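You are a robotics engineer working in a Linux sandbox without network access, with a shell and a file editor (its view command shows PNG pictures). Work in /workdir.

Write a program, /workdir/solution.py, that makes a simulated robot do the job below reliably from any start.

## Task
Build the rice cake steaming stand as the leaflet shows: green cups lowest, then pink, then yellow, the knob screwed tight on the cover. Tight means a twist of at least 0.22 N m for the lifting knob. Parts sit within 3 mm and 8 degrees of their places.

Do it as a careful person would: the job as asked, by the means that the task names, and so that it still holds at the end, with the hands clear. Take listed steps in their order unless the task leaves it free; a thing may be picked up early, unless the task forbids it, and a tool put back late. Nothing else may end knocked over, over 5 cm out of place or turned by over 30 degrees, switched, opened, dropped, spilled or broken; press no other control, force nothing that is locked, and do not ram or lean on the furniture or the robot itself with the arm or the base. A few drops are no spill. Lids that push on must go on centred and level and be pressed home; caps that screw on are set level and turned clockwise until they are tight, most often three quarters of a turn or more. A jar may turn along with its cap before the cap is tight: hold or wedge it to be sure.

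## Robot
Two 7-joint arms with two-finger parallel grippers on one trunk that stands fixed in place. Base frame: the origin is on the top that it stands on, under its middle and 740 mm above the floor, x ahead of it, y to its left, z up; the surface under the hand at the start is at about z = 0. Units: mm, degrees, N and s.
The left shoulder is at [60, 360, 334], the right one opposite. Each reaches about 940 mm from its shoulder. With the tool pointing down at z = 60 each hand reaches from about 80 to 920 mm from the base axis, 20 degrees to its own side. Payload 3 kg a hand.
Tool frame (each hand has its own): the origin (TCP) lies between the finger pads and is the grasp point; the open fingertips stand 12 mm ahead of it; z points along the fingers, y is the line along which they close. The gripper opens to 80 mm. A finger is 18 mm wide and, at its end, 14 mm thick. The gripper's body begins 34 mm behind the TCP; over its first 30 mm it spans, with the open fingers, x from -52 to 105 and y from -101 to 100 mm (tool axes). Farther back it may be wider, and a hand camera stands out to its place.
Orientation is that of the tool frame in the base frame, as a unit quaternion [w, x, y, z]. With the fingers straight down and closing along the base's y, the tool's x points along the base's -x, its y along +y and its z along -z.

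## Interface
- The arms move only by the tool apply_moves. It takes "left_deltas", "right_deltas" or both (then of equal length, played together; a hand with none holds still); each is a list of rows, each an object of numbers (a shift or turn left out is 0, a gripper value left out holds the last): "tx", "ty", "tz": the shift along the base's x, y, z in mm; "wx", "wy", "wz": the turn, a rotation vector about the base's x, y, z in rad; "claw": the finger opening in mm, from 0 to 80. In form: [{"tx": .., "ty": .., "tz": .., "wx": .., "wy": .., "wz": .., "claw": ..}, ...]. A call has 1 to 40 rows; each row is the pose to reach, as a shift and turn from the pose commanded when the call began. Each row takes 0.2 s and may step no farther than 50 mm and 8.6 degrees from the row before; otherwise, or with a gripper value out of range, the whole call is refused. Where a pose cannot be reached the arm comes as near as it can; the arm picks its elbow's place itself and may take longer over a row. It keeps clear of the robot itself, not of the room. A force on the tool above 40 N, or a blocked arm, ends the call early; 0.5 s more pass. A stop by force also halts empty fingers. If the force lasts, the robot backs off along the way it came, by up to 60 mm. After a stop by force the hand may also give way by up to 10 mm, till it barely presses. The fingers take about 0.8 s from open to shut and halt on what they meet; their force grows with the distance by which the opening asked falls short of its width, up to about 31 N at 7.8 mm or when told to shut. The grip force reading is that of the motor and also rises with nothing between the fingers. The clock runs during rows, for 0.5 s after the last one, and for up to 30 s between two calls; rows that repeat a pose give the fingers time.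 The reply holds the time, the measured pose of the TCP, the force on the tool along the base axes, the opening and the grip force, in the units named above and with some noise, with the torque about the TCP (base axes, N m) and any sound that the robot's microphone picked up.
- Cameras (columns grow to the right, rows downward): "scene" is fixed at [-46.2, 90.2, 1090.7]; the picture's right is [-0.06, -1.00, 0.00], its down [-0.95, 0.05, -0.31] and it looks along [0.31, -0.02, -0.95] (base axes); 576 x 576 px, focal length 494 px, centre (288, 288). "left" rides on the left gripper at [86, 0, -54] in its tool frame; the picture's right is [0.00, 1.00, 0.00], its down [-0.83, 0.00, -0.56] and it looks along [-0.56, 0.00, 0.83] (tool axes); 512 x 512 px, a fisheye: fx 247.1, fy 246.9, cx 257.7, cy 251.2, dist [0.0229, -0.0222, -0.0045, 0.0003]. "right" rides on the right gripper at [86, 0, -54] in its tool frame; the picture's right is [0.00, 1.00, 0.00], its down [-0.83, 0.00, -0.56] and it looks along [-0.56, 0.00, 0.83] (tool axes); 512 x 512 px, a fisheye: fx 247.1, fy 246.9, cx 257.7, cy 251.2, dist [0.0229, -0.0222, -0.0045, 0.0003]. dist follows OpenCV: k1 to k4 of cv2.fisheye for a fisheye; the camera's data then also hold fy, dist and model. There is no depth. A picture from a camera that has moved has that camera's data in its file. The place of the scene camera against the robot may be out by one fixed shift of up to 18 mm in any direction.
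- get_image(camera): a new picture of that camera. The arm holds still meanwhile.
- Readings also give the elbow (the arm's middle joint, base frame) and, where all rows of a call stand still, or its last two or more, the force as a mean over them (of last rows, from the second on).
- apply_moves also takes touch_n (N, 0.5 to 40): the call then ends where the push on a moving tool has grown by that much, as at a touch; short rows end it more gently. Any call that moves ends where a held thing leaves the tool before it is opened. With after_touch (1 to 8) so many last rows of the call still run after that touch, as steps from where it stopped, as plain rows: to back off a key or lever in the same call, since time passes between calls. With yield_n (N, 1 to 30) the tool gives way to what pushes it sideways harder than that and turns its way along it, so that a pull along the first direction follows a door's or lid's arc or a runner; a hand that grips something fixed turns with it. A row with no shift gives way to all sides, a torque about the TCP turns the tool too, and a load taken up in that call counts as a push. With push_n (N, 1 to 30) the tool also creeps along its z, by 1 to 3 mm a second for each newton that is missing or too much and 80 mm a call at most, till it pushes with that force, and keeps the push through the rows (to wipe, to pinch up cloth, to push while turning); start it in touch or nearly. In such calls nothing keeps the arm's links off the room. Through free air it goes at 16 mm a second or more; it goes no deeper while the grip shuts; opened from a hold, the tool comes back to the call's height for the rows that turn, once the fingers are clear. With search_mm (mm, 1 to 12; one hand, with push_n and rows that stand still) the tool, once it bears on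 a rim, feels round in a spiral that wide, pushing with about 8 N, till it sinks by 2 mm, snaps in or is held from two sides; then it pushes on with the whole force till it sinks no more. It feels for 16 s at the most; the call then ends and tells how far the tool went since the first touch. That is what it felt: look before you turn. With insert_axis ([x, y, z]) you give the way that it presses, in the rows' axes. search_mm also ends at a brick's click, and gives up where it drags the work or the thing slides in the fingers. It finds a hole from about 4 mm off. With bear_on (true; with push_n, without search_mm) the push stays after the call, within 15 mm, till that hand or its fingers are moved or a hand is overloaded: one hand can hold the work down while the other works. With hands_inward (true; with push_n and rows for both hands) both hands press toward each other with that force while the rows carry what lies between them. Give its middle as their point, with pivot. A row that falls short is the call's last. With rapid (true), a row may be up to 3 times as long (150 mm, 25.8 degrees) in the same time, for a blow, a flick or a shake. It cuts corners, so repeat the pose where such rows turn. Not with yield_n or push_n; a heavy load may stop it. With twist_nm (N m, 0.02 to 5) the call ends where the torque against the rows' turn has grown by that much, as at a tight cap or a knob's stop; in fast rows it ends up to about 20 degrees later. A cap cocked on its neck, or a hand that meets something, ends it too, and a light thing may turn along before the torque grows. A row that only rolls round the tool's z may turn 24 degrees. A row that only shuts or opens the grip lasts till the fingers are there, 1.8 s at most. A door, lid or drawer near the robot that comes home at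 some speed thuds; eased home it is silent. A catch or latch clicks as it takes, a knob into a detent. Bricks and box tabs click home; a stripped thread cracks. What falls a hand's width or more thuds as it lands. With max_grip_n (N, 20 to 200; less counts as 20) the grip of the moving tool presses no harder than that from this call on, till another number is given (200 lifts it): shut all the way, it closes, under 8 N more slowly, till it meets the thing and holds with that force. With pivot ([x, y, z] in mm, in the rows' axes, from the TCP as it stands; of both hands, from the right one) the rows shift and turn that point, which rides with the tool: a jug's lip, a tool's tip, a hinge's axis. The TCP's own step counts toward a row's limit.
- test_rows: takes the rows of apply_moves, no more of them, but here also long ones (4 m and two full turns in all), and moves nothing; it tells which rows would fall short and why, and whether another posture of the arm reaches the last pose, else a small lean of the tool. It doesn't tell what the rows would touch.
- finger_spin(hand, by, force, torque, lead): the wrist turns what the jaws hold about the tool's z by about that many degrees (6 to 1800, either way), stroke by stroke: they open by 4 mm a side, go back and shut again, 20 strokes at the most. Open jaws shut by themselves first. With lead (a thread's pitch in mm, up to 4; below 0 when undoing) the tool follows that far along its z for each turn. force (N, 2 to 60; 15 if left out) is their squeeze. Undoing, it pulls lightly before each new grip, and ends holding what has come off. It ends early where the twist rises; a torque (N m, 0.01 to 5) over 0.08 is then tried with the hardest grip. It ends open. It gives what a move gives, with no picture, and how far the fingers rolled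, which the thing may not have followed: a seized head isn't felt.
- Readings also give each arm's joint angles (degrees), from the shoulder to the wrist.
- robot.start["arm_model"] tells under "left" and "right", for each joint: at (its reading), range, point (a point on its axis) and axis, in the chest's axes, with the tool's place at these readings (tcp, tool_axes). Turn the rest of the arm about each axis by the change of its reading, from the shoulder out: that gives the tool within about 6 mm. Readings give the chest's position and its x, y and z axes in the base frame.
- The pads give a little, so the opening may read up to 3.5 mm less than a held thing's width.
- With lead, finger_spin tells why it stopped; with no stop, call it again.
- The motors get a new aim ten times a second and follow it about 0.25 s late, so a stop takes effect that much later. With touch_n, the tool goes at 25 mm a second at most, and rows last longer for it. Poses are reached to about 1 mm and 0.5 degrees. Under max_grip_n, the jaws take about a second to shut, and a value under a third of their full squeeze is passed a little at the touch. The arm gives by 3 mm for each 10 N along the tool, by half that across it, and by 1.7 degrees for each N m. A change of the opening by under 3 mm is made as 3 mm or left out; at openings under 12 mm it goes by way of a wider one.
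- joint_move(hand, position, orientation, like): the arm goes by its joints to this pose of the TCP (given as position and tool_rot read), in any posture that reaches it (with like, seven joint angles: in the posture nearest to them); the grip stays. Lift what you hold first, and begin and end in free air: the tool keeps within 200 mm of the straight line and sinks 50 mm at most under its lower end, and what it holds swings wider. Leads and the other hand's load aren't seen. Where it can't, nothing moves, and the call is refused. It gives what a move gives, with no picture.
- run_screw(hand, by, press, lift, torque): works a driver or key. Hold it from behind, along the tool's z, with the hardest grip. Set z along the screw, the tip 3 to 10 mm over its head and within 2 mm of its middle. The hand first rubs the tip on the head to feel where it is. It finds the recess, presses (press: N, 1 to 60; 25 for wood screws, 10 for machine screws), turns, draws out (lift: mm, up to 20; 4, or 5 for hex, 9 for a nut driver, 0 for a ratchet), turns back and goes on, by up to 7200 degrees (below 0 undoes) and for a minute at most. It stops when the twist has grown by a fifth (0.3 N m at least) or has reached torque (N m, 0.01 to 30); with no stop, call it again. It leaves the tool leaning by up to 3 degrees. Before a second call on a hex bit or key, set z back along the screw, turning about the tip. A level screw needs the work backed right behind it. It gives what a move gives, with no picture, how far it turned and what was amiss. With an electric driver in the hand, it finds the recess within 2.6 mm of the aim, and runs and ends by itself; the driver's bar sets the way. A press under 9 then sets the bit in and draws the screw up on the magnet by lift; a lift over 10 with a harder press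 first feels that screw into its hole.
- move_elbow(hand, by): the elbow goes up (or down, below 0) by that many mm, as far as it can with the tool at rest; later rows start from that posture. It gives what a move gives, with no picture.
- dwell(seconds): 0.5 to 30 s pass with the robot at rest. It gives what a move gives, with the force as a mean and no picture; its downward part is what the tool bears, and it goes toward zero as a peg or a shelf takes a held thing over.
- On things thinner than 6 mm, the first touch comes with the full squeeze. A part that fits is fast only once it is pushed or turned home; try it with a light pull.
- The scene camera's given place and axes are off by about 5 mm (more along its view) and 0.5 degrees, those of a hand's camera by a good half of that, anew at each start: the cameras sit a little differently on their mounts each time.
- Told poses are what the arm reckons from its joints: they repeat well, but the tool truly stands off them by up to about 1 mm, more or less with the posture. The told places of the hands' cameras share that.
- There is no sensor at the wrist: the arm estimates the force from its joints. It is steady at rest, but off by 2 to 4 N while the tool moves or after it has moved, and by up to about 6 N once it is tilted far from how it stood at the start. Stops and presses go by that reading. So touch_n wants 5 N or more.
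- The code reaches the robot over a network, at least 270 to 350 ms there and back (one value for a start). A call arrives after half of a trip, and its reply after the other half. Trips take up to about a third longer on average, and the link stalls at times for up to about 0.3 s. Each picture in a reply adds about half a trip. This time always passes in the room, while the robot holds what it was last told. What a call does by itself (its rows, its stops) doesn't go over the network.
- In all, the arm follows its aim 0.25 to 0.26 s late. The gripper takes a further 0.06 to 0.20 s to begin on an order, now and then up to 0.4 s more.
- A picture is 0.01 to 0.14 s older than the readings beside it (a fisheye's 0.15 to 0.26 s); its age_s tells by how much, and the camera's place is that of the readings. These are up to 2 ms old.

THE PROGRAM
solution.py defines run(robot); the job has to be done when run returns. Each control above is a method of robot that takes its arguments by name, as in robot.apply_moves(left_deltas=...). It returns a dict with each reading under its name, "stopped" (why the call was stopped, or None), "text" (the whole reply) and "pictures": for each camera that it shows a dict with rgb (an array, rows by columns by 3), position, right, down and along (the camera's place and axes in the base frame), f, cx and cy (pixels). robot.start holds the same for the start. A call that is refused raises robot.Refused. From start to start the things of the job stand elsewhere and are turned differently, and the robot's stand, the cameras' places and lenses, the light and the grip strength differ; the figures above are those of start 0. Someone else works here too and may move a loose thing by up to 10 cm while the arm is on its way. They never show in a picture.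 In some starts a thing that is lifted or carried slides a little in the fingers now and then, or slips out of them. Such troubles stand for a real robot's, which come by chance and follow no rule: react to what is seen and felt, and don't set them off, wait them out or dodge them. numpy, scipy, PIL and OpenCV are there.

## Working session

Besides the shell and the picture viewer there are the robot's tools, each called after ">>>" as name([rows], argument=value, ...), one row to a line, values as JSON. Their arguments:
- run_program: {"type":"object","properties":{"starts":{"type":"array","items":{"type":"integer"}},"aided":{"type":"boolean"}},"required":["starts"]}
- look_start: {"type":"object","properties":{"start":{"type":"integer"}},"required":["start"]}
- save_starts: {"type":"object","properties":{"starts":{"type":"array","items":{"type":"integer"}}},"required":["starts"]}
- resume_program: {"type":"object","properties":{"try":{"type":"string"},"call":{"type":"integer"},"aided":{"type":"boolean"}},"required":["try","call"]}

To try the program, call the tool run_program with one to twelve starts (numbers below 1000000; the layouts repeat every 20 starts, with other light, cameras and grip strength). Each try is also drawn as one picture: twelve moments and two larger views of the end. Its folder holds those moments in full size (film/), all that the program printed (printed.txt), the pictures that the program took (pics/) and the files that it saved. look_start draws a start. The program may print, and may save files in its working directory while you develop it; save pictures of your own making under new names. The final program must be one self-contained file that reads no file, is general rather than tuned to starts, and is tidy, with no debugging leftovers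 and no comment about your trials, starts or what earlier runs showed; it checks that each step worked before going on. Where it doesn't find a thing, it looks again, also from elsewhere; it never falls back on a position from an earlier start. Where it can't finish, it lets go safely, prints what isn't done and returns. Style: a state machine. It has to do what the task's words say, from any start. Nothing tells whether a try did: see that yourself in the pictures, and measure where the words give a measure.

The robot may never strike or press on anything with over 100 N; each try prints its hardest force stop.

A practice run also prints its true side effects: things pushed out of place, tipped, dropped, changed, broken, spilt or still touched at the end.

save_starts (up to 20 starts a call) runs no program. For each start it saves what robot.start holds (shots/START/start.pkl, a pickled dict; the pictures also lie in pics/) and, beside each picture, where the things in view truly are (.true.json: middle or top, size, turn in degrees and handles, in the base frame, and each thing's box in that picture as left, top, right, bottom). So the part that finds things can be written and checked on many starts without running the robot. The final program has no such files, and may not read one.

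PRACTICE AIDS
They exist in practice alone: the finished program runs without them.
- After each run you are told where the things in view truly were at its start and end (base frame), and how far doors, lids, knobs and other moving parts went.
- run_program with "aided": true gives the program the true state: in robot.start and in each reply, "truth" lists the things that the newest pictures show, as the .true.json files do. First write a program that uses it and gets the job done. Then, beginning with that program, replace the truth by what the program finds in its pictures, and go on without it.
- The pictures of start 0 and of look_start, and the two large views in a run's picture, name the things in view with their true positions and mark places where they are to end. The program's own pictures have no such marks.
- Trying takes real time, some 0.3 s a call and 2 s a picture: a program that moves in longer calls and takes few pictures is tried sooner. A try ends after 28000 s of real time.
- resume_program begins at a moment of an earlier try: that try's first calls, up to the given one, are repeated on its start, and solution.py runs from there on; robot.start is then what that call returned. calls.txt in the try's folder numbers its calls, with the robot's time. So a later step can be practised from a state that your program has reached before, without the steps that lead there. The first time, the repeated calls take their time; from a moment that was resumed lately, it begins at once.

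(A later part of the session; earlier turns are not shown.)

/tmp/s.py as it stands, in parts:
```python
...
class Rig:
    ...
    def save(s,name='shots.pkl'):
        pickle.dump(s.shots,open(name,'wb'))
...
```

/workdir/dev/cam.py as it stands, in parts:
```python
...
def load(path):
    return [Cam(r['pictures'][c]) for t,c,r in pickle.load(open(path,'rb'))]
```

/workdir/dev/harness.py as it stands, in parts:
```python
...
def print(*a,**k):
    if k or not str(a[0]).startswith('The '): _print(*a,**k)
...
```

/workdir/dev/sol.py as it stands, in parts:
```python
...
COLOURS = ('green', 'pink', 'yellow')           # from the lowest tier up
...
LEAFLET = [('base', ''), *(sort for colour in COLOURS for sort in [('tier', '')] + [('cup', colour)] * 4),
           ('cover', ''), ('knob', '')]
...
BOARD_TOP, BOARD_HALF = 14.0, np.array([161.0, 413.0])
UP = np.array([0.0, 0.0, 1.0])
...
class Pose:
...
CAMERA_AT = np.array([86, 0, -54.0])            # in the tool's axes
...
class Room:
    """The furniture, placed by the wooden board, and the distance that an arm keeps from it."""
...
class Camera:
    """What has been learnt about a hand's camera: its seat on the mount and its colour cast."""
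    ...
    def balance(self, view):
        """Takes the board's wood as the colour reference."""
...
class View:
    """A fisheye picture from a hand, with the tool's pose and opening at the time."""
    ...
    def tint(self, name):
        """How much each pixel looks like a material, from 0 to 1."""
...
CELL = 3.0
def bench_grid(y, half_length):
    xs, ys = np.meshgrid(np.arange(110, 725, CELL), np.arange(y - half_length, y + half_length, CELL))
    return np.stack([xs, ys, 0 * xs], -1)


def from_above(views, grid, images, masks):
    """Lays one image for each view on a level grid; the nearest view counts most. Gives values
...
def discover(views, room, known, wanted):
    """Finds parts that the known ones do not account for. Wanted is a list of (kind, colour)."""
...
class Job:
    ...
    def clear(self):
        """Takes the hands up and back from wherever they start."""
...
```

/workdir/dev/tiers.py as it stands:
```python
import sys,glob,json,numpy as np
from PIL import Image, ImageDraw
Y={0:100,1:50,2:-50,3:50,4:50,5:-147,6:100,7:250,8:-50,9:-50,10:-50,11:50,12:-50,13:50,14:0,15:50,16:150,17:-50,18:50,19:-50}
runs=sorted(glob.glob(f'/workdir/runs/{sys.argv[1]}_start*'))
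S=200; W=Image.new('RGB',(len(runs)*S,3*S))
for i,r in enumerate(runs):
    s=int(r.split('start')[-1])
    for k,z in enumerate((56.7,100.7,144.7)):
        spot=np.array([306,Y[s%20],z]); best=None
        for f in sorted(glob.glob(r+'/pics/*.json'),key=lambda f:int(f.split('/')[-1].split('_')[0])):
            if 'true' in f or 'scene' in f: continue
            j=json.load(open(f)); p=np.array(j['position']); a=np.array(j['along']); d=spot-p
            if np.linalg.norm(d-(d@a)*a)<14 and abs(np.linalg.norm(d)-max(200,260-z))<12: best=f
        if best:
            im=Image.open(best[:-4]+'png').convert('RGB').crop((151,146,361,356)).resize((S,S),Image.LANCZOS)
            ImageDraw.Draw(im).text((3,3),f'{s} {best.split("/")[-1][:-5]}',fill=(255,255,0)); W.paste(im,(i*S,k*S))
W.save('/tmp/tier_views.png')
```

View /tmp/tier_views.png

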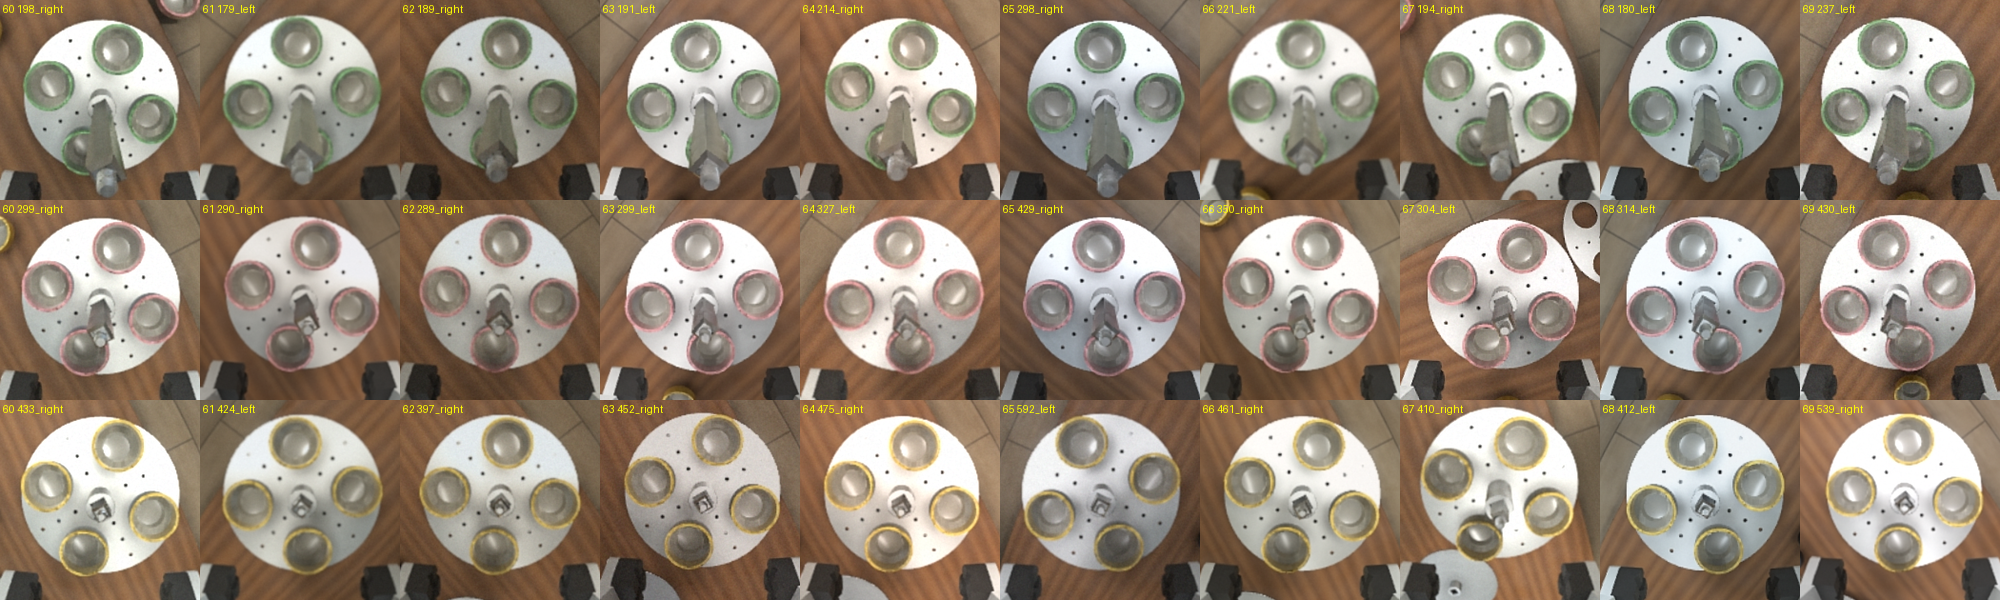

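>>> run_program(starts=[70,71,72,73,74,75,76,77,78,79])

```text
start 70: the program ran to its end; ended at 979 s after 511 calls; force stops 0; side effects: none; picture: runs/044_start70/film.png
truly, at the start (base frame, mm): steaming tier middle [239.0, 300.0, 36.0], turned -103.0 degrees; green cake cup middle [370.0, -263.0, 29.0], turned -90.0 degrees; green cake cup middle [192.0, -248.0, 15.0], turned -174.0 degrees; green cake cup middle [375.0, -409.0, 29.0], turned 33.0 degrees; green cake cup middle [247.0, -448.0, 29.0], turned 148.0 degrees; steaming tier middle [457.0, 287.0, 36.0], turned -90.0 degrees; pink cake cup middle [474.0, -183.0, 29.0], turned 119.0 degrees; pink cake cup middle [282.0, -358.0, 29.0], turned 106.0 degrees; pink cake cup middle [375.0, -488.0, 16.0], turned 130.0 degrees; pink cake cup middle [473.0, -270.0, 29.0], turned -145.0 degrees; steaming tier middle [295.0, 118.0, 36.0], turned -90.0 degrees; yellow cake cup middle [298.0, -218.0, 29.0], turned -97.0 degrees; yellow cake cup middle [449.0, -360.0, 29.0], turned -163.0 degrees; yellow cake cup middle [394.0, -164.0, 29.0], turned 58.0 degrees; yellow cake cup middle [352.0, -337.0, 29.0], turned -109.0 degrees; drip cover middle [523.0, 62.0, 25.0], turned -139.0 degrees
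truly, at the end (base frame, mm): steaming tier middle [306.0, -50.0, 146.0], turned -91.0 degrees; green cake cup middle [271.0, -16.0, 42.0], turned -22.0 degrees; steaming tier middle [306.0, -50.0, 102.0], turned -90.0 degrees; pink cake cup middle [272.0, -17.0, 86.0], turned -61.0 degrees; steaming tier middle [306.0, -50.0, 58.0], turned -90.0 degrees; yellow cake cup middle [272.0, -17.0, 130.0], turned 66.0 degrees; yellow cake cup middle [339.0, -17.0, 130.0], turned -62.0 degrees; yellow cake cup middle [339.0, -84.0, 130.0], turned 24.0 degrees; yellow cake cup middle [270.0, -83.0, 130.0], turned 66.0 degrees; drip cover middle [305.0, -50.0, 179.0], turned 180.0 degrees; lifting knob middle [305.0, -50.0, 203.0], turned 83.0 degrees
The tier is in place.
The green cup is in place.
The green cup is in place.
The green cup is in place.
The green cup is in place.
Setback: the tier is not where it was.
The tier is in place.
The pink cup is in place.
The pink cup is in place.
The pink cup is in place.
The pink cup is in place.
Setback: something slipped out of the right hand.
The tier is in place.
The yellow cup is in place.
The yellow cup is in place.
The yellow cup is in place.
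The yellow cup is in place.
The cover is in place.
Setback: the knob did not catch the thread.
The knob is in place.
The knob is tight: it bore 0.54 N m.

start 71: the program ran to its end; ended at 1008 s after 522 calls; force stops 0; side effects: none; picture: runs/044_start71/film.png
truly, at the start (base frame, mm): steaming tier middle [265.0, 440.0, 36.0], turned -2.0 degrees; green cake cup middle [496.0, -311.0, 29.0], turned -101.0 degrees; green cake cup middle [223.0, -115.0, 29.0], turned 22.0 degrees; green cake cup middle [371.0, -411.0, 15.0], turned 156.0 degrees; green cake cup middle [300.0, -281.0, 29.0], turned -160.0 degrees; steaming tier middle [447.0, 428.0, 36.0], turned 12.0 degrees; pink cake cup middle [463.0, -47.0, 29.0], turned 86.0 degrees; pink cake cup middle [199.0, -291.0, 19.0], turned -110.0 degrees; pink cake cup middle [474.0, -232.0, 29.0], turned 43.0 degrees; pink cake cup middle [482.0, -143.0, 29.0], turned -93.0 degrees; steaming tier middle [295.0, 218.0, 36.0], turned -90.0 degrees; yellow cake cup middle [199.0, -366.0, 16.0], turned -173.0 degrees; yellow cake cup middle [422.0, -324.0, 29.0], turned -166.0 degrees; yellow cake cup middle [363.0, -62.0, 29.0], turned -156.0 degrees; yellow cake cup middle [370.0, -241.0, 29.0], turned -90.0 degrees; drip cover middle [513.0, 150.0, 25.0], turned -169.0 degrees
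truly, at the end (base frame, mm): steaming tier middle [306.0, 48.0, 146.0], turned 166.0 degrees; green cake cup middle [265.0, 24.0, 42.0], turned -30.0 degrees; green cake cup middle [348.0, 72.0, 42.0], turned 149.0 degrees; steaming tier middle [306.0, 48.0, 102.0], turned -104.0 degrees; pink cake cup middle [265.0, 22.0, 86.0], turned 103.0 degrees; pink cake cup middle [348.0, 72.0, 86.0], turned 168.0 degrees; steaming tier middle [306.0, 48.0, 58.0], turned -105.0 degrees; yellow cake cup middle [265.0, 22.0, 130.0], turned 85.0 degrees; yellow cake cup middle [280.0, 88.0, 130.0], turned -25.0 degrees; yellow cake cup middle [346.0, 72.0, 130.0], turned -100.0 degrees; drip cover middle [305.0, 48.0, 179.0], turned 165.0 degrees; lifting knob middle [305.0, 48.0, 203.0], turned 156.0 degrees; snake plant middle [610.0, -690.0, 250.0], turned -60.0 degrees
The tier is in place.
The green cup is in place.
Setback: the green cup is not where it was.
The green cup is in place.
The green cup is in place.
The green cup is in place.
The tier is in place.
The pink cup is in place.
The pink cup is in place.
The pink cup is in place.
The pink cup is in place.
The tier is in place.
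The yellow cup is in place.
The yellow cup is in place.
The yellow cup is in place.
The yellow cup is in place.
The cover is in place.
The knob is in place.
The knob is tight: it bore 0.53 N m.

start 72: the program ran to its end; ended at 1056 s after 551 calls; force stops 0; side effects: none; picture: runs/044_start72/film.png
truly, at the start (base frame, mm): steaming tier middle [242.0, 322.0, 36.0], turned 81.0 degrees; green cake cup middle [375.0, -371.0, 29.0], turned -47.0 degrees; green cake cup middle [186.0, -163.0, 15.0], turned 1.0 degrees; green cake cup middle [455.0, -290.0, 29.0], turned -142.0 degrees; green cake cup middle [193.0, -253.0, 15.0], turned -48.0 degrees; steaming tier middle [545.0, 310.0, 35.0], turned -129.0 degrees; pink cake cup middle [508.0, -154.0, 29.0], turned -14.0 degrees; pink cake cup middle [259.0, -169.0, 29.0], turned 87.0 degrees; pink cake cup middle [359.0, -456.0, 29.0], turned 127.0 degrees; pink cake cup middle [439.0, -196.0, 29.0], turned 121.0 degrees; steaming tier middle [224.0, 110.0, 36.0], turned 94.0 degrees; yellow cake cup middle [242.0, -382.0, 29.0], turned -53.0 degrees; yellow cake cup middle [485.0, -441.0, 29.0], turned 155.0 degrees; yellow cake cup middle [425.0, -115.0, 29.0], turned 128.0 degrees; yellow cake cup middle [460.0, -366.0, 29.0], turned 158.0 degrees; drip cover middle [457.0, 118.0, 25.0], turned -90.0 degrees
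truly, at the end (base frame, mm): steaming tier middle [305.0, -51.0, 146.0], turned 90.0 degrees; green cake cup middle [270.0, -16.0, 42.0], turned -12.0 degrees; green cake cup middle [338.0, -87.0, 42.0], turned 16.0 degrees; steaming tier middle [305.0, -51.0, 102.0], turned 179.0 degrees; pink cake cup middle [272.0, -15.0, 86.0], turned -104.0 degrees; pink cake cup middle [270.0, -86.0, 86.0], turned 74.0 degrees; pink cake cup middle [339.0, -85.0, 86.0], turned 25.0 degrees; steaming tier middle [305.0, -51.0, 58.0], turned -1.0 degrees; yellow cake cup middle [271.0, -16.0, 130.0], turned 114.0 degrees; yellow cake cup middle [270.0, -84.0, 130.0], turned 56.0 degrees; yellow cake cup middle [339.0, -84.0, 130.0], turned 153.0 degrees; drip cover middle [306.0, -50.0, 179.0], turned -90.0 degrees; lifting knob middle [305.0, -51.0, 203.0], turned -44.0 degrees
The tier is in place.
The green cup is in place.
The green cup is in place.
The green cup is in place.
The green cup is in place.
The tier is in place.
The pink cup is in place.
The pink cup is in place.
The pink cup is in place.
The pink cup is in place.
The tier is in place.
Setback: the yellow cup is not where it was.
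The yellow cup is in place.
The yellow cup is in place.
The yellow cup is in place.
The yellow cup is in place.
The cover is in place.
Setback: the knob did not catch the thread.
Setback: the knob did not catch the thread.
The knob is in place.
The knob is tight: it bore 0.36 N m.

start 73: the program ran to its end; ended at 951 s after 506 calls; force stops 0; side effects: none; picture: runs/044_start73/film.png
truly, at the start (base frame, mm): steaming tier middle [295.0, 387.0, 36.0], turned -90.0 degrees; green cake cup middle [340.0, -86.0, 29.0], turned 23.0 degrees; green cake cup middle [198.0, 2.0, 16.0], turned 47.0 degrees; green cake cup middle [438.0, -328.0, 29.0], turned 88.0 degrees; green cake cup middle [199.0, -131.0, 19.0], turned 148.0 degrees; steaming tier middle [497.0, 401.0, 36.0], turned -7.0 degrees; pink cake cup middle [413.0, -85.0, 29.0], turned -46.0 degrees; pink cake cup middle [261.0, -299.0, 29.0], turned -153.0 degrees; pink cake cup middle [418.0, -416.0, 15.0], turned -84.0 degrees; pink cake cup middle [497.0, -13.0, 29.0], turned 13.0 degrees; steaming tier middle [295.0, 218.0, 36.0], turned -90.0 degrees; yellow cake cup middle [288.0, -183.0, 29.0], turned -136.0 degrees; yellow cake cup middle [357.0, -399.0, 15.0], turned -173.0 degrees; yellow cake cup middle [471.0, -159.0, 29.0], turned 46.0 degrees; yellow cake cup middle [370.0, -241.0, 29.0], turned -90.0 degrees; drip cover middle [552.0, 218.0, 23.0], turned -176.0 degrees
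truly, at the end (base frame, mm): steaming tier middle [306.0, 49.0, 146.0], turned -90.0 degrees; green cake cup middle [340.0, 82.0, 42.0], turned 102.0 degrees; steaming tier middle [306.0, 49.0, 102.0], turned -90.0 degrees; pink cake cup middle [340.0, 83.0, 86.0], turned -165.0 degrees; steaming tier middle [306.0, 49.0, 58.0], turned -90.0 degrees; yellow cake cup middle [340.0, 82.0, 130.0], turned 41.0 degrees; yellow cake cup middle [271.0, 14.0, 130.0], turned 146.0 degrees; drip cover middle [305.0, 49.0, 179.0], turned 179.0 degrees; lifting knob middle [306.0, 49.0, 203.0], turned 118.0 degrees; snake plant middle [610.0, -690.0, 250.0], turned -60.0 degrees
The tier is in place.
The green cup is in place.
The green cup is in place.
The green cup is in place.
The green cup is in place.
The tier is in place.
The pink cup is in place.
The pink cup is in place.
The pink cup is in place.
The pink cup is in place.
Setback: the tier is not where it was.
The tier is in place.
The yellow cup is in place.
The yellow cup is in place.
The yellow cup is in place.
The yellow cup is in place.
Setback: something slipped out of the left hand.
The cover is in place.
The knob is in place.
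The knob is tight: it bore 0.42 N m.

start 74: the program ran to its end; ended at 1158 s after 615 calls; force stops 0; side effects: none; picture: runs/044_start74/film.png
truly, at the start (base frame, mm): steaming tier middle [285.0, 380.0, 36.0], turned 96.0 degrees; green cake cup middle [350.0, -228.0, 29.0], turned -96.0 degrees; green cake cup middle [193.0, -144.0, 19.0], turned 42.0 degrees; green cake cup middle [448.0, -297.0, 29.0], turned -81.0 degrees; green cake cup middle [304.0, -438.0, 16.0], turned 98.0 degrees; steaming tier middle [541.0, 351.0, 35.0], turned -87.0 degrees; pink cake cup middle [447.0, -194.0, 29.0], turned 33.0 degrees; pink cake cup middle [199.0, -334.0, 19.0], turned -163.0 degrees; pink cake cup middle [481.0, -437.0, 16.0], turned -146.0 degrees; pink cake cup middle [457.0, -68.0, 29.0], turned -78.0 degrees; steaming tier middle [295.0, 168.0, 36.0], turned -90.0 degrees; yellow cake cup middle [247.0, -245.0, 29.0], turned -128.0 degrees; yellow cake cup middle [377.0, -303.0, 29.0], turned 16.0 degrees; yellow cake cup middle [371.0, -442.0, 19.0], turned 132.0 degrees; yellow cake cup middle [340.0, -111.0, 29.0], turned -57.0 degrees; drip cover middle [520.0, 148.0, 25.0], turned 14.0 degrees
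truly, at the end (base frame, mm): steaming tier middle [305.0, 1.0, 146.0], turned 90.0 degrees; green cake cup middle [271.0, -34.0, 42.0], turned 54.0 degrees; green cake cup middle [340.0, -33.0, 42.0], turned 64.0 degrees; steaming tier middle [305.0, 1.0, 102.0], turned -90.0 degrees; pink cake cup middle [272.0, -34.0, 86.0], turned 136.0 degrees; pink cake cup middle [340.0, -33.0, 86.0], turned -20.0 degrees; steaming tier middle [305.0, 1.0, 58.0], turned -90.0 degrees; yellow cake cup middle [272.0, -33.0, 130.0], turned -52.0 degrees; yellow cake cup middle [339.0, -33.0, 130.0], turned -32.0 degrees; drip cover middle [305.0, 1.0, 179.0], turned 0.0 degrees; lifting knob middle [305.0, 1.0, 203.0], turned 48.0 degrees; snake plant middle [610.0, -740.0, 250.0], turned -60.0 degrees
The tier is in place.
The green cup is in place.
The green cup is in place.
The green cup is in place.
The green cup is in place.
The tier is in place.
The pink cup is in place.
The pink cup is in place.
The pink cup is in place.
The pink cup is in place.
The tier is in place.
The yellow cup is in place.
The yellow cup is in place.
The yellow cup is in place.
The yellow cup is in place.
The cover is in place.
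The knob is in place.
The knob is tight: it bore 0.51 N m.

start 75: the program ran to its end; ended at 1126 s after 565 calls; force stops 0; side effects: none; picture: runs/044_start75/film.png
truly, at the start (base frame, mm): steaming tier middle [237.0, 443.0, 36.0], turned -141.0 degrees; green cake cup middle [401.0, -140.0, 29.0], turned 102.0 degrees; green cake cup middle [288.0, -253.0, 29.0], turned 92.0 degrees; green cake cup middle [366.0, -392.0, 15.0], turned -39.0 degrees; green cake cup middle [191.0, -359.0, 19.0], turned 77.0 degrees; steaming tier middle [478.0, 391.0, 36.0], turned 5.0 degrees; pink cake cup middle [433.0, -60.0, 29.0], turned -87.0 degrees; pink cake cup middle [274.0, -339.0, 29.0], turned -113.0 degrees; pink cake cup middle [461.0, -397.0, 15.0], turned -11.0 degrees; pink cake cup middle [473.0, -124.0, 29.0], turned 19.0 degrees; steaming tier middle [216.0, 215.0, 36.0], turned 86.0 degrees; yellow cake cup middle [237.0, -99.0, 29.0], turned 64.0 degrees; yellow cake cup middle [443.0, -273.0, 29.0], turned 175.0 degrees; yellow cake cup middle [366.0, -69.0, 29.0], turned 73.0 degrees; yellow cake cup middle [349.0, -277.0, 29.0], turned 8.0 degrees; drip cover middle [556.0, 152.0, 22.0], turned 158.0 degrees
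truly, at the end (base frame, mm): steaming tier middle [305.0, 52.0, 146.0], turned 88.0 degrees; green cake cup middle [271.0, 89.0, 42.0], turned -143.0 degrees; green cake cup middle [268.0, 20.0, 42.0], turned -58.0 degrees; green cake cup middle [336.0, 18.0, 42.0], turned -39.0 degrees; steaming tier middle [304.0, 53.0, 102.0], turned -3.0 degrees; pink cake cup middle [341.0, 85.0, 86.0], turned -15.0 degrees; pink cake cup middle [336.0, 17.0, 86.0], turned 40.0 degrees; pink cake cup middle [269.0, 21.0, 86.0], turned -9.0 degrees; steaming tier middle [304.0, 53.0, 58.0], turned 87.0 degrees; yellow cake cup middle [338.0, 17.0, 130.0], turned 116.0 degrees; yellow cake cup middle [270.0, 20.0, 130.0], turned 78.0 degrees; yellow cake cup middle [340.0, 85.0, 130.0], turned 11.0 degrees; drip cover middle [304.0, 53.0, 179.0], turned 179.0 degrees; lifting knob middle [304.0, 53.0, 203.0], turned 87.0 degrees; snake plant middle [610.0, -690.0, 250.0], turned -60.0 degrees
The tier is in place.
The green cup is in place.
The green cup is in place.
The green cup is in place.
Setback: the left hand fell short.
The green cup is in place.
The tier is in place.
The pink cup is in place.
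The pink cup is in place.
The pink cup is in place.
The pink cup is in place.
The tier is in place.
The yellow cup is in place.
The yellow cup is in place.
The yellow cup is in place.
The yellow cup is in place.
The cover is in place.
The knob is in place.
The knob is tight: it bore 0.38 N m.

start 76: the program ran to its end; ended at 1032 s after 536 calls; force stops 0; side effects: none; picture: runs/044_start76/film.png
truly, at the start (base frame, mm): steaming tier middle [224.0, 537.0, 36.0], turned -179.0 degrees; green cake cup middle [425.0, -241.0, 29.0], turned -81.0 degrees; green cake cup middle [261.0, -21.0, 29.0], turned 103.0 degrees; green cake cup middle [395.0, 38.0, 29.0], turned 2.0 degrees; green cake cup middle [236.0, -287.0, 19.0], turned 66.0 degrees; steaming tier middle [493.0, 503.0, 36.0], turned -64.0 degrees; pink cake cup middle [484.0, 2.0, 29.0], turned 169.0 degrees; pink cake cup middle [252.0, -176.0, 29.0], turned -66.0 degrees; pink cake cup middle [342.0, -243.0, 29.0], turned 5.0 degrees; pink cake cup middle [403.0, -306.0, 15.0], turned 15.0 degrees; steaming tier middle [295.0, 318.0, 36.0], turned -90.0 degrees; yellow cake cup middle [193.0, 63.0, 19.0], turned 135.0 degrees; yellow cake cup middle [493.0, -220.0, 29.0], turned -150.0 degrees; yellow cake cup middle [460.0, -65.0, 29.0], turned 67.0 degrees; yellow cake cup middle [370.0, -141.0, 29.0], turned -90.0 degrees; drip cover middle [513.0, 298.0, 25.0], turned 86.0 degrees
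truly, at the end (base frame, mm): steaming tier middle [304.0, 152.0, 146.0], turned -91.0 degrees; green cake cup middle [339.0, 186.0, 42.0], turned -97.0 degrees; green cake cup middle [270.0, 118.0, 42.0], turned -64.0 degrees; green cake cup middle [271.0, 186.0, 42.0], turned -162.0 degrees; green cake cup middle [337.0, 118.0, 42.0], turned -118.0 degrees; steaming tier middle [304.0, 152.0, 102.0], turned -91.0 degrees; pink cake cup middle [271.0, 187.0, 86.0], turned 140.0 degrees; pink cake cup middle [339.0, 186.0, 86.0], turned -113.0 degrees; pink cake cup middle [271.0, 118.0, 86.0], turned -165.0 degrees; pink cake cup middle [338.0, 117.0, 86.0], turned -112.0 degrees; steaming tier middle [304.0, 152.0, 58.0], turned 179.0 degrees; yellow cake cup middle [337.0, 118.0, 130.0], turned -161.0 degrees; yellow cake cup middle [340.0, 185.0, 130.0], turned 125.0 degrees; yellow cake cup middle [271.0, 119.0, 130.0], turned 64.0 degrees; drip cover middle [304.0, 152.0, 179.0], turned 87.0 degrees; lifting knob middle [304.0, 152.0, 203.0], turned -119.0 degrees
The tier is in place.
The green cup is in place.
The green cup is in place.
The green cup is in place.
The green cup is in place.
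The tier is in place.
The pink cup is in place.
The pink cup is in place.
The pink cup is in place.
The pink cup is in place.
The tier is in place.
The yellow cup is in place.
The yellow cup is in place.
The yellow cup is in place.
The yellow cup is in place.
The cover is in place.
The knob is in place.
The knob is tight: it bore 0.29 N m.

start 77: the program ran to its end; ended at 1032 s after 524 calls; force stops 0; side effects: none; picture: runs/044_start77/film.png
truly, at the start (base frame, mm): steaming tier middle [210.0, 289.0, 35.0], turned 94.0 degrees; green cake cup middle [423.0, -116.0, 29.0], turned 117.0 degrees; green cake cup middle [282.0, -332.0, 29.0], turned 154.0 degrees; green cake cup middle [458.0, -364.0, 29.0], turned 52.0 degrees; green cake cup middle [315.0, -487.0, 20.0], turned 107.0 degrees; steaming tier middle [516.0, 358.0, 36.0], turned 121.0 degrees; pink cake cup middle [501.0, -127.0, 29.0], turned -147.0 degrees; pink cake cup middle [186.0, -216.0, 15.0], turned 52.0 degrees; pink cake cup middle [404.0, -460.0, 29.0], turned -28.0 degrees; pink cake cup middle [455.0, -263.0, 29.0], turned -90.0 degrees; steaming tier middle [295.0, 118.0, 36.0], turned -90.0 degrees; yellow cake cup middle [197.0, -374.0, 20.0], turned -94.0 degrees; yellow cake cup middle [482.0, -461.0, 29.0], turned 28.0 degrees; yellow cake cup middle [370.0, -185.0, 29.0], turned -90.0 degrees; yellow cake cup middle [367.0, -289.0, 29.0], turned 139.0 degrees; drip cover middle [518.0, 93.0, 25.0], turned -169.0 degrees
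truly, at the end (base frame, mm): steaming tier middle [305.0, -49.0, 146.0], turned -2.0 degrees; steaming tier middle [305.0, -49.0, 102.0], turned 89.0 degrees; steaming tier middle [305.0, -49.0, 58.0], turned -91.0 degrees; drip cover middle [305.0, -49.0, 179.0], turned 179.0 degrees; lifting knob middle [305.0, -49.0, 203.0], turned -80.0 degrees; glazed planter middle [620.0, 700.0, 85.0], turned -90.0 degrees
The tier is in place.
The green cup is in place.
The green cup is in place.
The green cup is in place.
The green cup is in place.
The tier is in place.
The pink cup is in place.
The pink cup is in place.
The pink cup is in place.
The pink cup is in place.
The tier is in place.
The yellow cup is in place.
The yellow cup is in place.
The yellow cup is in place.
The yellow cup is in place.
The cover is in place.
The knob is in place.
The knob is tight: it bore 0.38 N m.

start 78: the program ran to its end; ended at 931 s after 486 calls; force stops 0; side effects: none; picture: runs/044_start78/film.png
truly, at the start (base frame, mm): steaming tier middle [251.0, 456.0, 36.0], turned -28.0 degrees; green cake cup middle [444.0, -145.0, 29.0], turned 83.0 degrees; green cake cup middle [270.0, -105.0, 29.0], turned 135.0 degrees; green cake cup middle [369.0, -388.0, 16.0], turned 67.0 degrees; green cake cup middle [192.0, -71.0, 15.0], turned -177.0 degrees; steaming tier middle [496.0, 392.0, 36.0], turned -99.0 degrees; pink cake cup middle [442.0, -14.0, 29.0], turned 166.0 degrees; pink cake cup middle [198.0, -316.0, 16.0], turned 133.0 degrees; pink cake cup middle [370.0, -319.0, 29.0], turned -90.0 degrees; pink cake cup middle [366.0, -83.0, 29.0], turned 33.0 degrees; steaming tier middle [309.0, 266.0, 36.0], turned 178.0 degrees; yellow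 cake cup middle [188.0, 89.0, 15.0], turned -135.0 degrees; yellow cake cup middle [456.0, -385.0, 19.0], turned -112.0 degrees; yellow cake cup middle [468.0, -236.0, 29.0], turned 161.0 degrees; yellow cake cup middle [376.0, -164.0, 29.0], turned 153.0 degrees; drip cover middle [491.0, 181.0, 25.0], turned -108.0 degrees
truly, at the end (base frame, mm): steaming tier middle [307.0, 46.0, 146.0], turned 175.0 degrees; green cake cup middle [276.0, 82.0, 42.0], turned 178.0 degrees; green cake cup middle [344.0, 76.0, 42.0], turned -148.0 degrees; steaming tier middle [307.0, 46.0, 102.0], turned 175.0 degrees; pink cake cup middle [343.0, 75.0, 86.0], turned -114.0 degrees; pink cake cup middle [276.0, 82.0, 86.0], turned 145.0 degrees; steaming tier middle [307.0, 46.0, 58.0], turned 175.0 degrees; yellow cake cup middle [345.0, 76.0, 130.0], turned 151.0 degrees; yellow cake cup middle [276.0, 83.0, 130.0], turned -104.0 degrees; drip cover middle [307.0, 46.0, 179.0], turned -95.0 degrees; lifting knob middle [306.0, 46.0, 203.0], turned 104.0 degrees; snake plant middle [610.0, -690.0, 250.0], turned -60.0 degrees
Setback: the tier is not where it was.
The tier is in place.
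The green cup is in place.
The green cup is in place.
The green cup is in place.
The green cup is in place.
The tier is in place.
The pink cup is in place.
The pink cup is in place.
The pink cup is in place.
The pink cup is in place.
The tier is in place.
The yellow cup is in place.
The yellow cup is in place.
The yellow cup is in place.
The yellow cup is in place.
The cover is in place.
The knob is in place.
The knob is tight: it bore 0.33 N m.

start 79: the program ran to its end; ended at 1170 s after 617 calls; force stops 0; side effects: none; picture: runs/044_start79/film.png
truly, at the start (base frame, mm): steaming tier middle [255.0, 378.0, 35.0], turned -122.0 degrees; green cake cup middle [433.0, -127.0, 29.0], turned -173.0 degrees; green cake cup middle [231.0, -178.0, 29.0], turned -15.0 degrees; green cake cup middle [497.0, -356.0, 29.0], turned 75.0 degrees; green cake cup middle [285.0, -419.0, 29.0], turned -90.0 degrees; steaming tier middle [507.0, 328.0, 36.0], turned -152.0 degrees; pink cake cup middle [400.0, -191.0, 29.0], turned 173.0 degrees; pink cake cup middle [200.0, -467.0, 16.0], turned 179.0 degrees; pink cake cup middle [425.0, -493.0, 15.0], turned 146.0 degrees; pink cake cup middle [361.0, -270.0, 29.0], turned 129.0 degrees; steaming tier middle [205.0, 158.0, 35.0], turned -108.0 degrees; yellow cake cup middle [248.0, -351.0, 29.0], turned -131.0 degrees; yellow cake cup middle [455.0, -419.0, 29.0], turned -90.0 degrees; yellow cake cup middle [357.0, -413.0, 29.0], turned 58.0 degrees; yellow cake cup middle [432.0, -324.0, 29.0], turned 17.0 degrees; drip cover middle [514.0, 101.0, 25.0], turned 89.0 degrees
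truly, at the end (base frame, mm): steaming tier middle [305.0, -50.0, 146.0], turned -90.0 degrees; green cake cup middle [339.0, -82.0, 42.0], turned 102.0 degrees; green cake cup middle [272.0, -82.0, 42.0], turned -115.0 degrees; steaming tier middle [305.0, -49.0, 58.0], turned -179.0 degrees; pink cake cup middle [338.0, -85.0, 86.0], turned 18.0 degrees; steaming tier middle [306.0, -49.0, 102.0], turned -91.0 degrees; yellow cake cup middle [340.0, -84.0, 130.0], turned 53.0 degrees; drip cover middle [305.0, -50.0, 179.0], turned 90.0 degrees; snake plant middle [610.0, -790.0, 250.0], turned -60.0 degrees
The tier is in place.
The green cup is in place.
The green cup is in place.
The green cup is in place.
The green cup is in place.
Setback: the tier is not where it was.
The tier is in place.
The pink cup is in place.
The pink cup is in place.
Setback: something slipped out of the right hand.
The pink cup is in place.
The pink cup is in place.
The tier is in place.
The yellow cup is in place.
The yellow cup is in place.
The yellow cup is in place.
The yellow cup is in place.
The cover is in place.
The knob is in place.
The knob is tight: it bore 0.34 N m.
```

```bash
cd /workdir/runs; ls 043_start63/pics | sort -n | head -16; python3 - <<'EOF'
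from PIL import Image, ImageDraw
import glob
fs=[f for f in sorted(glob.glob('/workdir/runs/043_start63/pics/*.png'),key=lambda f:int(f.split('/')[-1].split('_')[0])) if not f.split('/')[-1].startswith('000')][:4]
W=Image.new('RGB',(4*400,400))
for i,f in enumerate(fs):
    im=Image.open(f).convert('RGB').resize((400,400)); ImageDraw.Draw(im).text((3,3),f.split('/')[-1],fill=(255,255,0)); W.paste(im,(i*400,0))
W.save('/tmp/board63.png')
EOF
```

```text
000_left.json
000_left.png
000_right.json
000_right.png
000_scene.json
000_scene.png
007_left.json
007_left.png
011_right.json
011_right.png
019_left.json
019_left.png
023_right.json
023_right.png
028_right.json
028_right.png
```

View /tmp/board63.png

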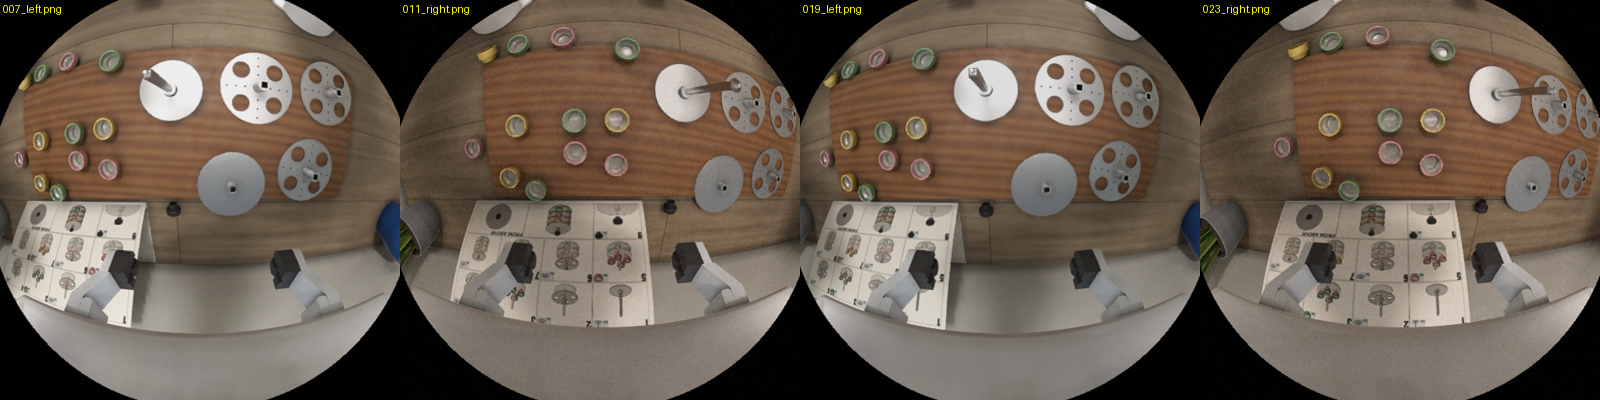

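```bash
cd /workdir/dev; cat > /tmp/b.py <<'EOF'
import sys,glob,json,numpy as np,cv2
from PIL import Image
from sol import *
import sol
def view(f,cam):
    j=json.load(open(f[:-3]+'json')); j['rgb']=np.array(Image.open(f).convert('RGB'))
    C=np.array([j[k] for k in('right','down','along')]).T
    M=np.array([[0,1,0],[-0.83,0,-0.56],[-0.56,0,0.83]]).T; u,_,v=np.linalg.svd(C@M.T); R=u@v
    return View(j,cam,Pose(np.array(j['position'])-R@CAMERA_AT,R),80)
def firsts(r):
    fs=[f for f in sorted(glob.glob(r+'/pics/*.png'),key=lambda f:int(f.split('/')[-1].split('_')[0])) if not f.split('/')[-1].startswith('000')]
    return fs
def score(views):
    grid = bench_grid(0, 900) + BOARD_TOP * UP
    bare = [v.window * (sum(v.tint(name) for name in ('black', *COLOURS)) < 0.3) for v in views]
    wood = from_above(views, grid, [v.tint('wood') for v in views], [m.astype(np.uint8) for m in bare])
    size = tuple(int(n) for n in 2 * (BOARD_HALF // CELL) + 1)
    match = cv2.boxFilter(wood, -1, size, borderType=cv2.BORDER_CONSTANT)
    return match.max(),grid.reshape(-1, 3)[match.argmax(), :2],wood
if __name__=='__main__':
  for r in sorted(glob.glob('/workdir/runs/03[13]_*')+glob.glob('/workdir/runs/04[234]_*')):
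    fs=firsts(r)[:2]
    if len(fs)<2: continue
    vs=[view(f,Camera()) for f in fs]
    for v in vs: v.camera.balance(v)
    m,p,_=score(vs); print(r[-2:],'%.2f'%m,p.astype(int),*[np.round(v.camera.wood,2) for v in vs],end=' | ' if int(r[-1])%2==0 else '\n')
EOF
PYTHONPATH=.:$PYTHONPATH python3 /tmp/b.py
```

```text
20 0.47 [377  90] [ 0.33 -0.32] [ 0.33 -0.33] | 21 0.42 [374  45] [ 0.35 -0.34] [ 0.32 -0.32]
22 0.43 [374 -57] [ 0.26 -0.29] [ 0.31 -0.33] | 23 0.30 [374  45] [ 0.35 -0.33] [ 0.36 -0.35]
24 0.49 [377  45] [ 0.33 -0.32] [ 0.32 -0.33] | 25 0.52 [ 368 -156] [ 0.31 -0.33] [ 0.27 -0.31]
26 0.43 [380  93] [ 0.3  -0.32] [ 0.28 -0.3 ] | 27 0.43 [374 240] [ 0.33 -0.31] [ 0.35 -0.28]
28 0.37 [374 -45] [ 0.36 -0.33] [ 0.36 -0.36] | 29 0.42 [374 -54] [ 0.38 -0.35] [ 0.34 -0.3 ]
30 0.32 [377 -63] [ 0.31 -0.28] [ 0.29 -0.3 ] | 32 0.42 [374 -54] [ 0.32 -0.36] [ 0.34 -0.36] | 33 0.38 [374  45] [ 0.32 -0.31] [ 0.33 -0.3 ]
34 0.42 [374  -9] [ 0.33 -0.35] [ 0.34 -0.36] | 35 0.49 [374  39] [ 0.26 -0.23] [ 0.26 -0.22]
36 0.41 [377 141] [ 0.32 -0.36] [ 0.36 -0.4 ] | 37 0.46 [377 -63] [ 0.26 -0.25] [ 0.32 -0.28]
38 0.39 [380  42] [ 0.32 -0.31] [ 0.32 -0.32] | 43 0.31 [374  48] [ 0.31 -0.3 ] [ 0.33 -0.29]
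46 0.43 [374  90] [ 0.33 -0.28] [ 0.31 -0.23] | 47 0.43 [374 246] [ 0.28 -0.28] [ 0.29 -0.29]
51 0.38 [371  48] [ 0.29 -0.33] [ 0.38 -0.39]
54 0.44 [377  -6] [ 0.33 -0.39] [ 0.32 -0.36] | 59 0.49 [374 -57] [ 0.26 -0.3 ] [ 0.27 -0.3 ]
60 0.45 [377  90] [ 0.28 -0.28] [ 0.28 -0.31] | 61 0.41 [377  42] [ 0.31 -0.34] [ 0.33 -0.33]
62 0.42 [374 -57] [ 0.36 -0.38] [ 0.32 -0.35] | 63 0.30 [374  48] [ 0.32 -0.3 ] [ 0.35 -0.32]
64 0.49 [377  45] [ 0.35 -0.34] [ 0.36 -0.34] | 65 0.52 [ 377 -156] [ 0.3  -0.26] [ 0.27 -0.24]
66 0.40 [374  93] [ 0.32 -0.34] [ 0.31 -0.33] | 67 0.45 [374 237] [ 0.32 -0.3 ] [ 0.3 -0.3]
68 0.34 [377 -54] [ 0.25 -0.27] [ 0.34 -0.3 ] | 69 0.43 [374 -51] [ 0.31 -0.29] [ 0.31 -0.27]
70 0.34 [374 -60] [ 0.28 -0.24] [ 0.28 -0.19] | 71 0.37 [374  42] [ 0.32 -0.29] [ 0.27 -0.24]
72 0.45 [374 -54] [ 0.33 -0.33] [ 0.33 -0.32] | 73 0.39 [374  42] [ 0.29 -0.31] [ 0.36 -0.36]
74 0.41 [377  -3] [ 0.27 -0.27] [ 0.32 -0.29] | 75 0.51 [371  42] [ 0.3  -0.28] [ 0.31 -0.36]
76 0.42 [377 144] [ 0.34 -0.35] [ 0.31 -0.31] | 77 0.45 [377 -51] [ 0.35 -0.29] [ 0.3  -0.24]
78 0.41 [377  39] [ 0.31 -0.31] [ 0.36 -0.36] | 79 0.51 [371 -57] [ 0.27 -0.28] [ 0.32 -0.32]
```

```bash
cd /workdir/runs; python3 - <<'EOF'
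import glob,re
for r in sorted(glob.glob('03[13]_*')+glob.glob('042_*')):
    t=open(r+'/log.txt').read()
    if '--- tighten' not in t: continue
    blocks=[b.split('\n--- ')[0] for b in t.split('--- tighten')[1:]]
    out=[]
    for b in blocks[-2:]:
        L=[l for l in b.split('\n') if ' apply ' in l][-4:]
        T=[float(re.search(r' T (\S+)',l)[1]) for l in L]; q=[int(re.search(r'(-?\d+)\] g',l)[1]) for l in L]
        out.append(f"T {T} turned {q[1]-q[0]},{q[2]-q[1]} {'STOP' if len(L[1].split(' T ')[1])>8 and 'head' not in L[1].split(' T ')[1][:12] else ''}")
    print(r[-2:],len(blocks),' || '.join(out))
EOF
grep -h -A8 -- '--- tighten' 042_start43/log.txt | tail -9 | cut -c1-330
```

```text
20 9 T [0.12, 0.12, 0.17, 0.14] turned 225,13  || T [-0.01, -0.09, 0.37, 0.03] turned 209,13 STOP
21 9 T [-0.14, 0.02, 0.01, 0.0] turned -216,-14  || T [0.0, -0.2, 0.35, -0.04] turned -63,-13 STOP
22 10 T [-0.05, -0.06, 0.11, 0.09] turned 215,13  || T [-0.09, -0.19, 0.32, 0.03] turned 52,13 STOP
23 9 T [-0.16, -0.12, -0.05, -0.14] turned 226,13  || T [-0.09, -0.23, 0.37, -0.09] turned 30,13 STOP
25 9 T [0.14, 0.15, 0.28, 0.13] turned -215,-12  || T [0.02, -0.04, 0.55, 0.13] turned -20,-13 STOP
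26 9 T [-0.01, -0.01, 0.09, 0.03] turned 224,14  || T [-0.15, -0.27, 0.26, -0.13] turned 35,13 STOP
27 10 T [-0.03, 0.19, 0.23, 0.08] turned 160,13 STOP || T [0.02, 0.02, 0.4, 0.09] turned 9,12 STOP
28 9 T [0.1, 0.3, 0.16, 0.13] turned 216,13  || T [0.01, -0.01, 0.46, 0.04] turned 62,12 
29 9 T [-0.15, 0.07, 0.27, 0.09] turned 215,13  || T [-0.05, -0.1, 0.46, 0.11] turned 11,13 STOP
30 10 T [-0.12, 0.13, -0.05, -0.04] turned -88,-15 STOP || T [0.01, -0.19, 0.18, -0.16] turned -108,-12 STOP
32 10 T [-0.15, 0.16, 0.15, 0.13] turned -6,-14 STOP || T [0.01, -0.08, 0.34, -0.08] turned -214,-13 STOP
33 10 T [-0.13, 0.02, 0.27, 0.02] turned 60,14 STOP || T [-0.1, -0.04, 0.41, 0.03] turned 6,13 STOP
34 10 T [-0.02, 0.15, 0.34, 0.08] turned 157,14 STOP || T [-0.08, 0.02, 0.42, 0.08] turned 5,13 STOP
35 11 T [-0.17, 0.06, 0.1, 0.08] turned 77,14 STOP || T [-0.1, 0.06, 0.29, -0.1] turned 186,14 STOP
36 9 T [-0.01, 0.03, -0.04, -0.17] turned 217,14  || T [0.11, -0.08, 0.47, 0.08] turned 19,13 STOP
37 9 T [0.13, 0.13, 0.14, 0.08] turned 216,13  || T [0.11, 0.02, 0.4, 0.08] turned 190,12 STOP
38 9 T [-0.07, -0.05, -0.03, -0.05] turned -216,-13  || T [-0.16, -0.25, 0.28, -0.15] turned -60,-12 STOP
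43 9 T [0.05, 0.0, 0.04, -0.1] turned -215,-14  || T [-0.06, -0.23, 0.46, -0.01] turned -20,-13 STOP
46 9 T [-0.12, 0.08, 0.03, -0.01] turned 225,14  || T [-0.06, -0.21, 0.3, -0.06] turned 100,14 STOP
47 10 T [-0.19, -0.29, 0.05, -0.21] turned 41,12 STOP || T [-0.03, -0.3, 0.15, -0.11] turned 7,12 STOP
51 9 T [0.0, -0.08, 0.13, 0.07] turned 226,14  || T [-0.12, -0.12, 0.24, -0.05] turned 114,14 STOP
54 9 T [-0.01, -0.08, 0.06, 0.04] turned -222,-14  || T [-0.13, -0.05, 0.21, -0.09] turned -86,-13 STOP
59 11 T [-0.33, -0.07, 0.05, -0.16] turned 34,13  || T [-0.19, -0.32, 0.35, -0.12] turned 7,12 
--- tighten @553 step 18
554 1094s apply l {'wx': -0.02, 'wy': 0.03, 'wz': 4.2} -> [304.8, 50.6, 209.3] [21, -18, 32, 156, 14, 40, 57] g 48.3 F [-1.2, 0.5, -0.7] T -0.1
555 1094s apply l {'tx': -0.15, 'ty': 0.18, 'tz': 5.58, 'wy': 0.01} -> [304.8, 50.8, 215.1] [22, -18, 32, 155, 14, 42, 57] g 48.3 F [-1.6, 0.2, -2.0] T -0.08
556 1096s apply l {'claw': 0.0} -> [304.9, 50.3, 214.9] [22, -18, 32, 155, 14, 42, 57] g 32.3 F [1.9, -2.5, -1.6] T -0.06
557 1098s apply l {'wx': -0.02, 'wz': -3.94} -> [305.0, 50.1, 214.9] [25, -17, 28, 155, 12, 41, 37] g 32.3 F [-0.3, 0.3, -0.3] T -0.23 stopped in row 3 (left hand): the torque grew by the amount asked; the commanded pose is now the measured one
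558 1100s apply l {'wz': -0.24} -> [305.5, 50.1, 214.6] [27, -17, 26, 155, 12, 41, 24] g 32.3 F [-2.9, 1.8, 11.3] T 0.46
559 1102s apply l {'claw': 48.0} -> [305.5, 50.2, 214.6] [27, -17, 26, 155, 12, 41, 24] g 48.3 F [-0.2, -1.1, -0.7] T -0.01
--- review @559 step 18
560 1103s apply l {'tz': 50.0} -> [304.3, 50.5, 260.7] [27, -23, 25, 152, 12, 50, 23] g 48.3 F [0.3, -0.9, -1.5] T 0.01
```

```bash
cd /workdir/dev; python3 tiers.py 044; python3 - <<'EOF'
from PIL import Image, ImageDraw
import glob
T=Image.open('/tmp/tier_views.png'); W=Image.new('RGB',(2000,800)); W.paste(T,(0,0))
for i,s in enumerate(range(70,80)):
    f=sorted(glob.glob(f'/workdir/runs/044_start{s}/pics/*.png'),key=lambda f:int(f.split('/')[-1].split('_')[0]))[-1]
    im=Image.open(f).convert('RGB').crop((136,70,376,310)).resize((200,200),Image.LANCZOS)
    W.paste(im,(i*200,600))
W.save('/tmp/tier_views.png')
EOF
cd /workdir/runs; python3 - <<'EOF'
import glob,re,collections,numpy as np
D=collections.defaultdict(list)
for r in sorted(glob.glob('03[13]_*')+glob.glob('042_*')):
    for m in re.finditer(r'mark\[(\w+)\] (\S+) ((?:\w+ )?\w+) \[',open(r+'/log.txt').read()):
        D[m[1],m[3].split()[-1]].append(float(m[2]))
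for k,v in sorted(D.items()):
    if k[0] not in('rating',): print(k,len(v),np.round(np.percentile(v,[0,2,10,50]),2))
EOF
```

```text
('approach', 'cover') 27 [1. 1. 1. 1.]
('approach', 'cup') 329 [0.03 0.65 0.74 0.84]
('approach', 'knob') 52 [0.26 0.31 0.54 0.7 ]
('approach', 'tier') 79 [0.73 0.97 0.98 0.99]
('calibrate', 'base') 48 [0.99 0.99 0.99 0.99]
('find_placed', 'cover') 48 [0.   0.   0.   0.18]
('find_placed', 'knob') 38 [0.   0.   0.   0.81]
('find_placed', 'tier') 125 [0.   0.1  0.11 0.6 ]
('review', 'knob') 23 [0.64 0.65 0.68 0.75]
```

```bash
cd /workdir/dev; cat > /tmp/b2.py <<'EOF'
import sys; sys.path.insert(0,'/tmp')
from b import *
log=[]; _id=sol.identify
def ident(kind,*a):
    p,s=_id(kind,*a); log.append((kind,s)); return p,s
sol.identify=ident
for r in sorted(glob.glob('/workdir/runs/04[34]_*')):
    vs=[view(f,Camera()) for f in firsts(r)[:2]]
    for v in vs: v.camera.balance(v)
    room=Room(score(vs)[1],np.array([0,0,1000.])); out=[]
    for v in vs:
        log.clear(); f=discover([v],room,[],LEAFLET[:1]); out.append('%d %.2f'%(len(f),max([0]+[s for k,s in log if k=='base'])))
    print(r[-2:],*out,sep=' ',end=' | ',flush=True)
EOF
PYTHONPATH=.:$PYTHONPATH timeout 550 python3 /tmp/b2.py
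```

```text
60 1 0.99 1 1.00 | 61 1 1.00 1 1.00 | 62 1 1.00 1 0.99 | 63 1 1.00 1 0.99 | 64 1 1.00 1 1.00 | 65 1 0.99 1 1.00 | 66 1 0.98 1 1.00 | 67 1 0.97 1 1.00 | 68 1 0.99 1 1.00 | 69 1 1.00 1 1.00 | 70 1 1.00 1 1.00 | 71 1 1.00 1 1.00 | 72 1 0.99 1 0.98 | 73 1 1.00 1 1.00 | 74 1 1.00 1 1.00 | 75 1 1.00 1 1.00 | 76 1 1.00 1 1.00 | 77 1 1.00 1 1.00 | 78 1 1.00 1 1.00 | 79 1 1.00 1 0.99 | 
```

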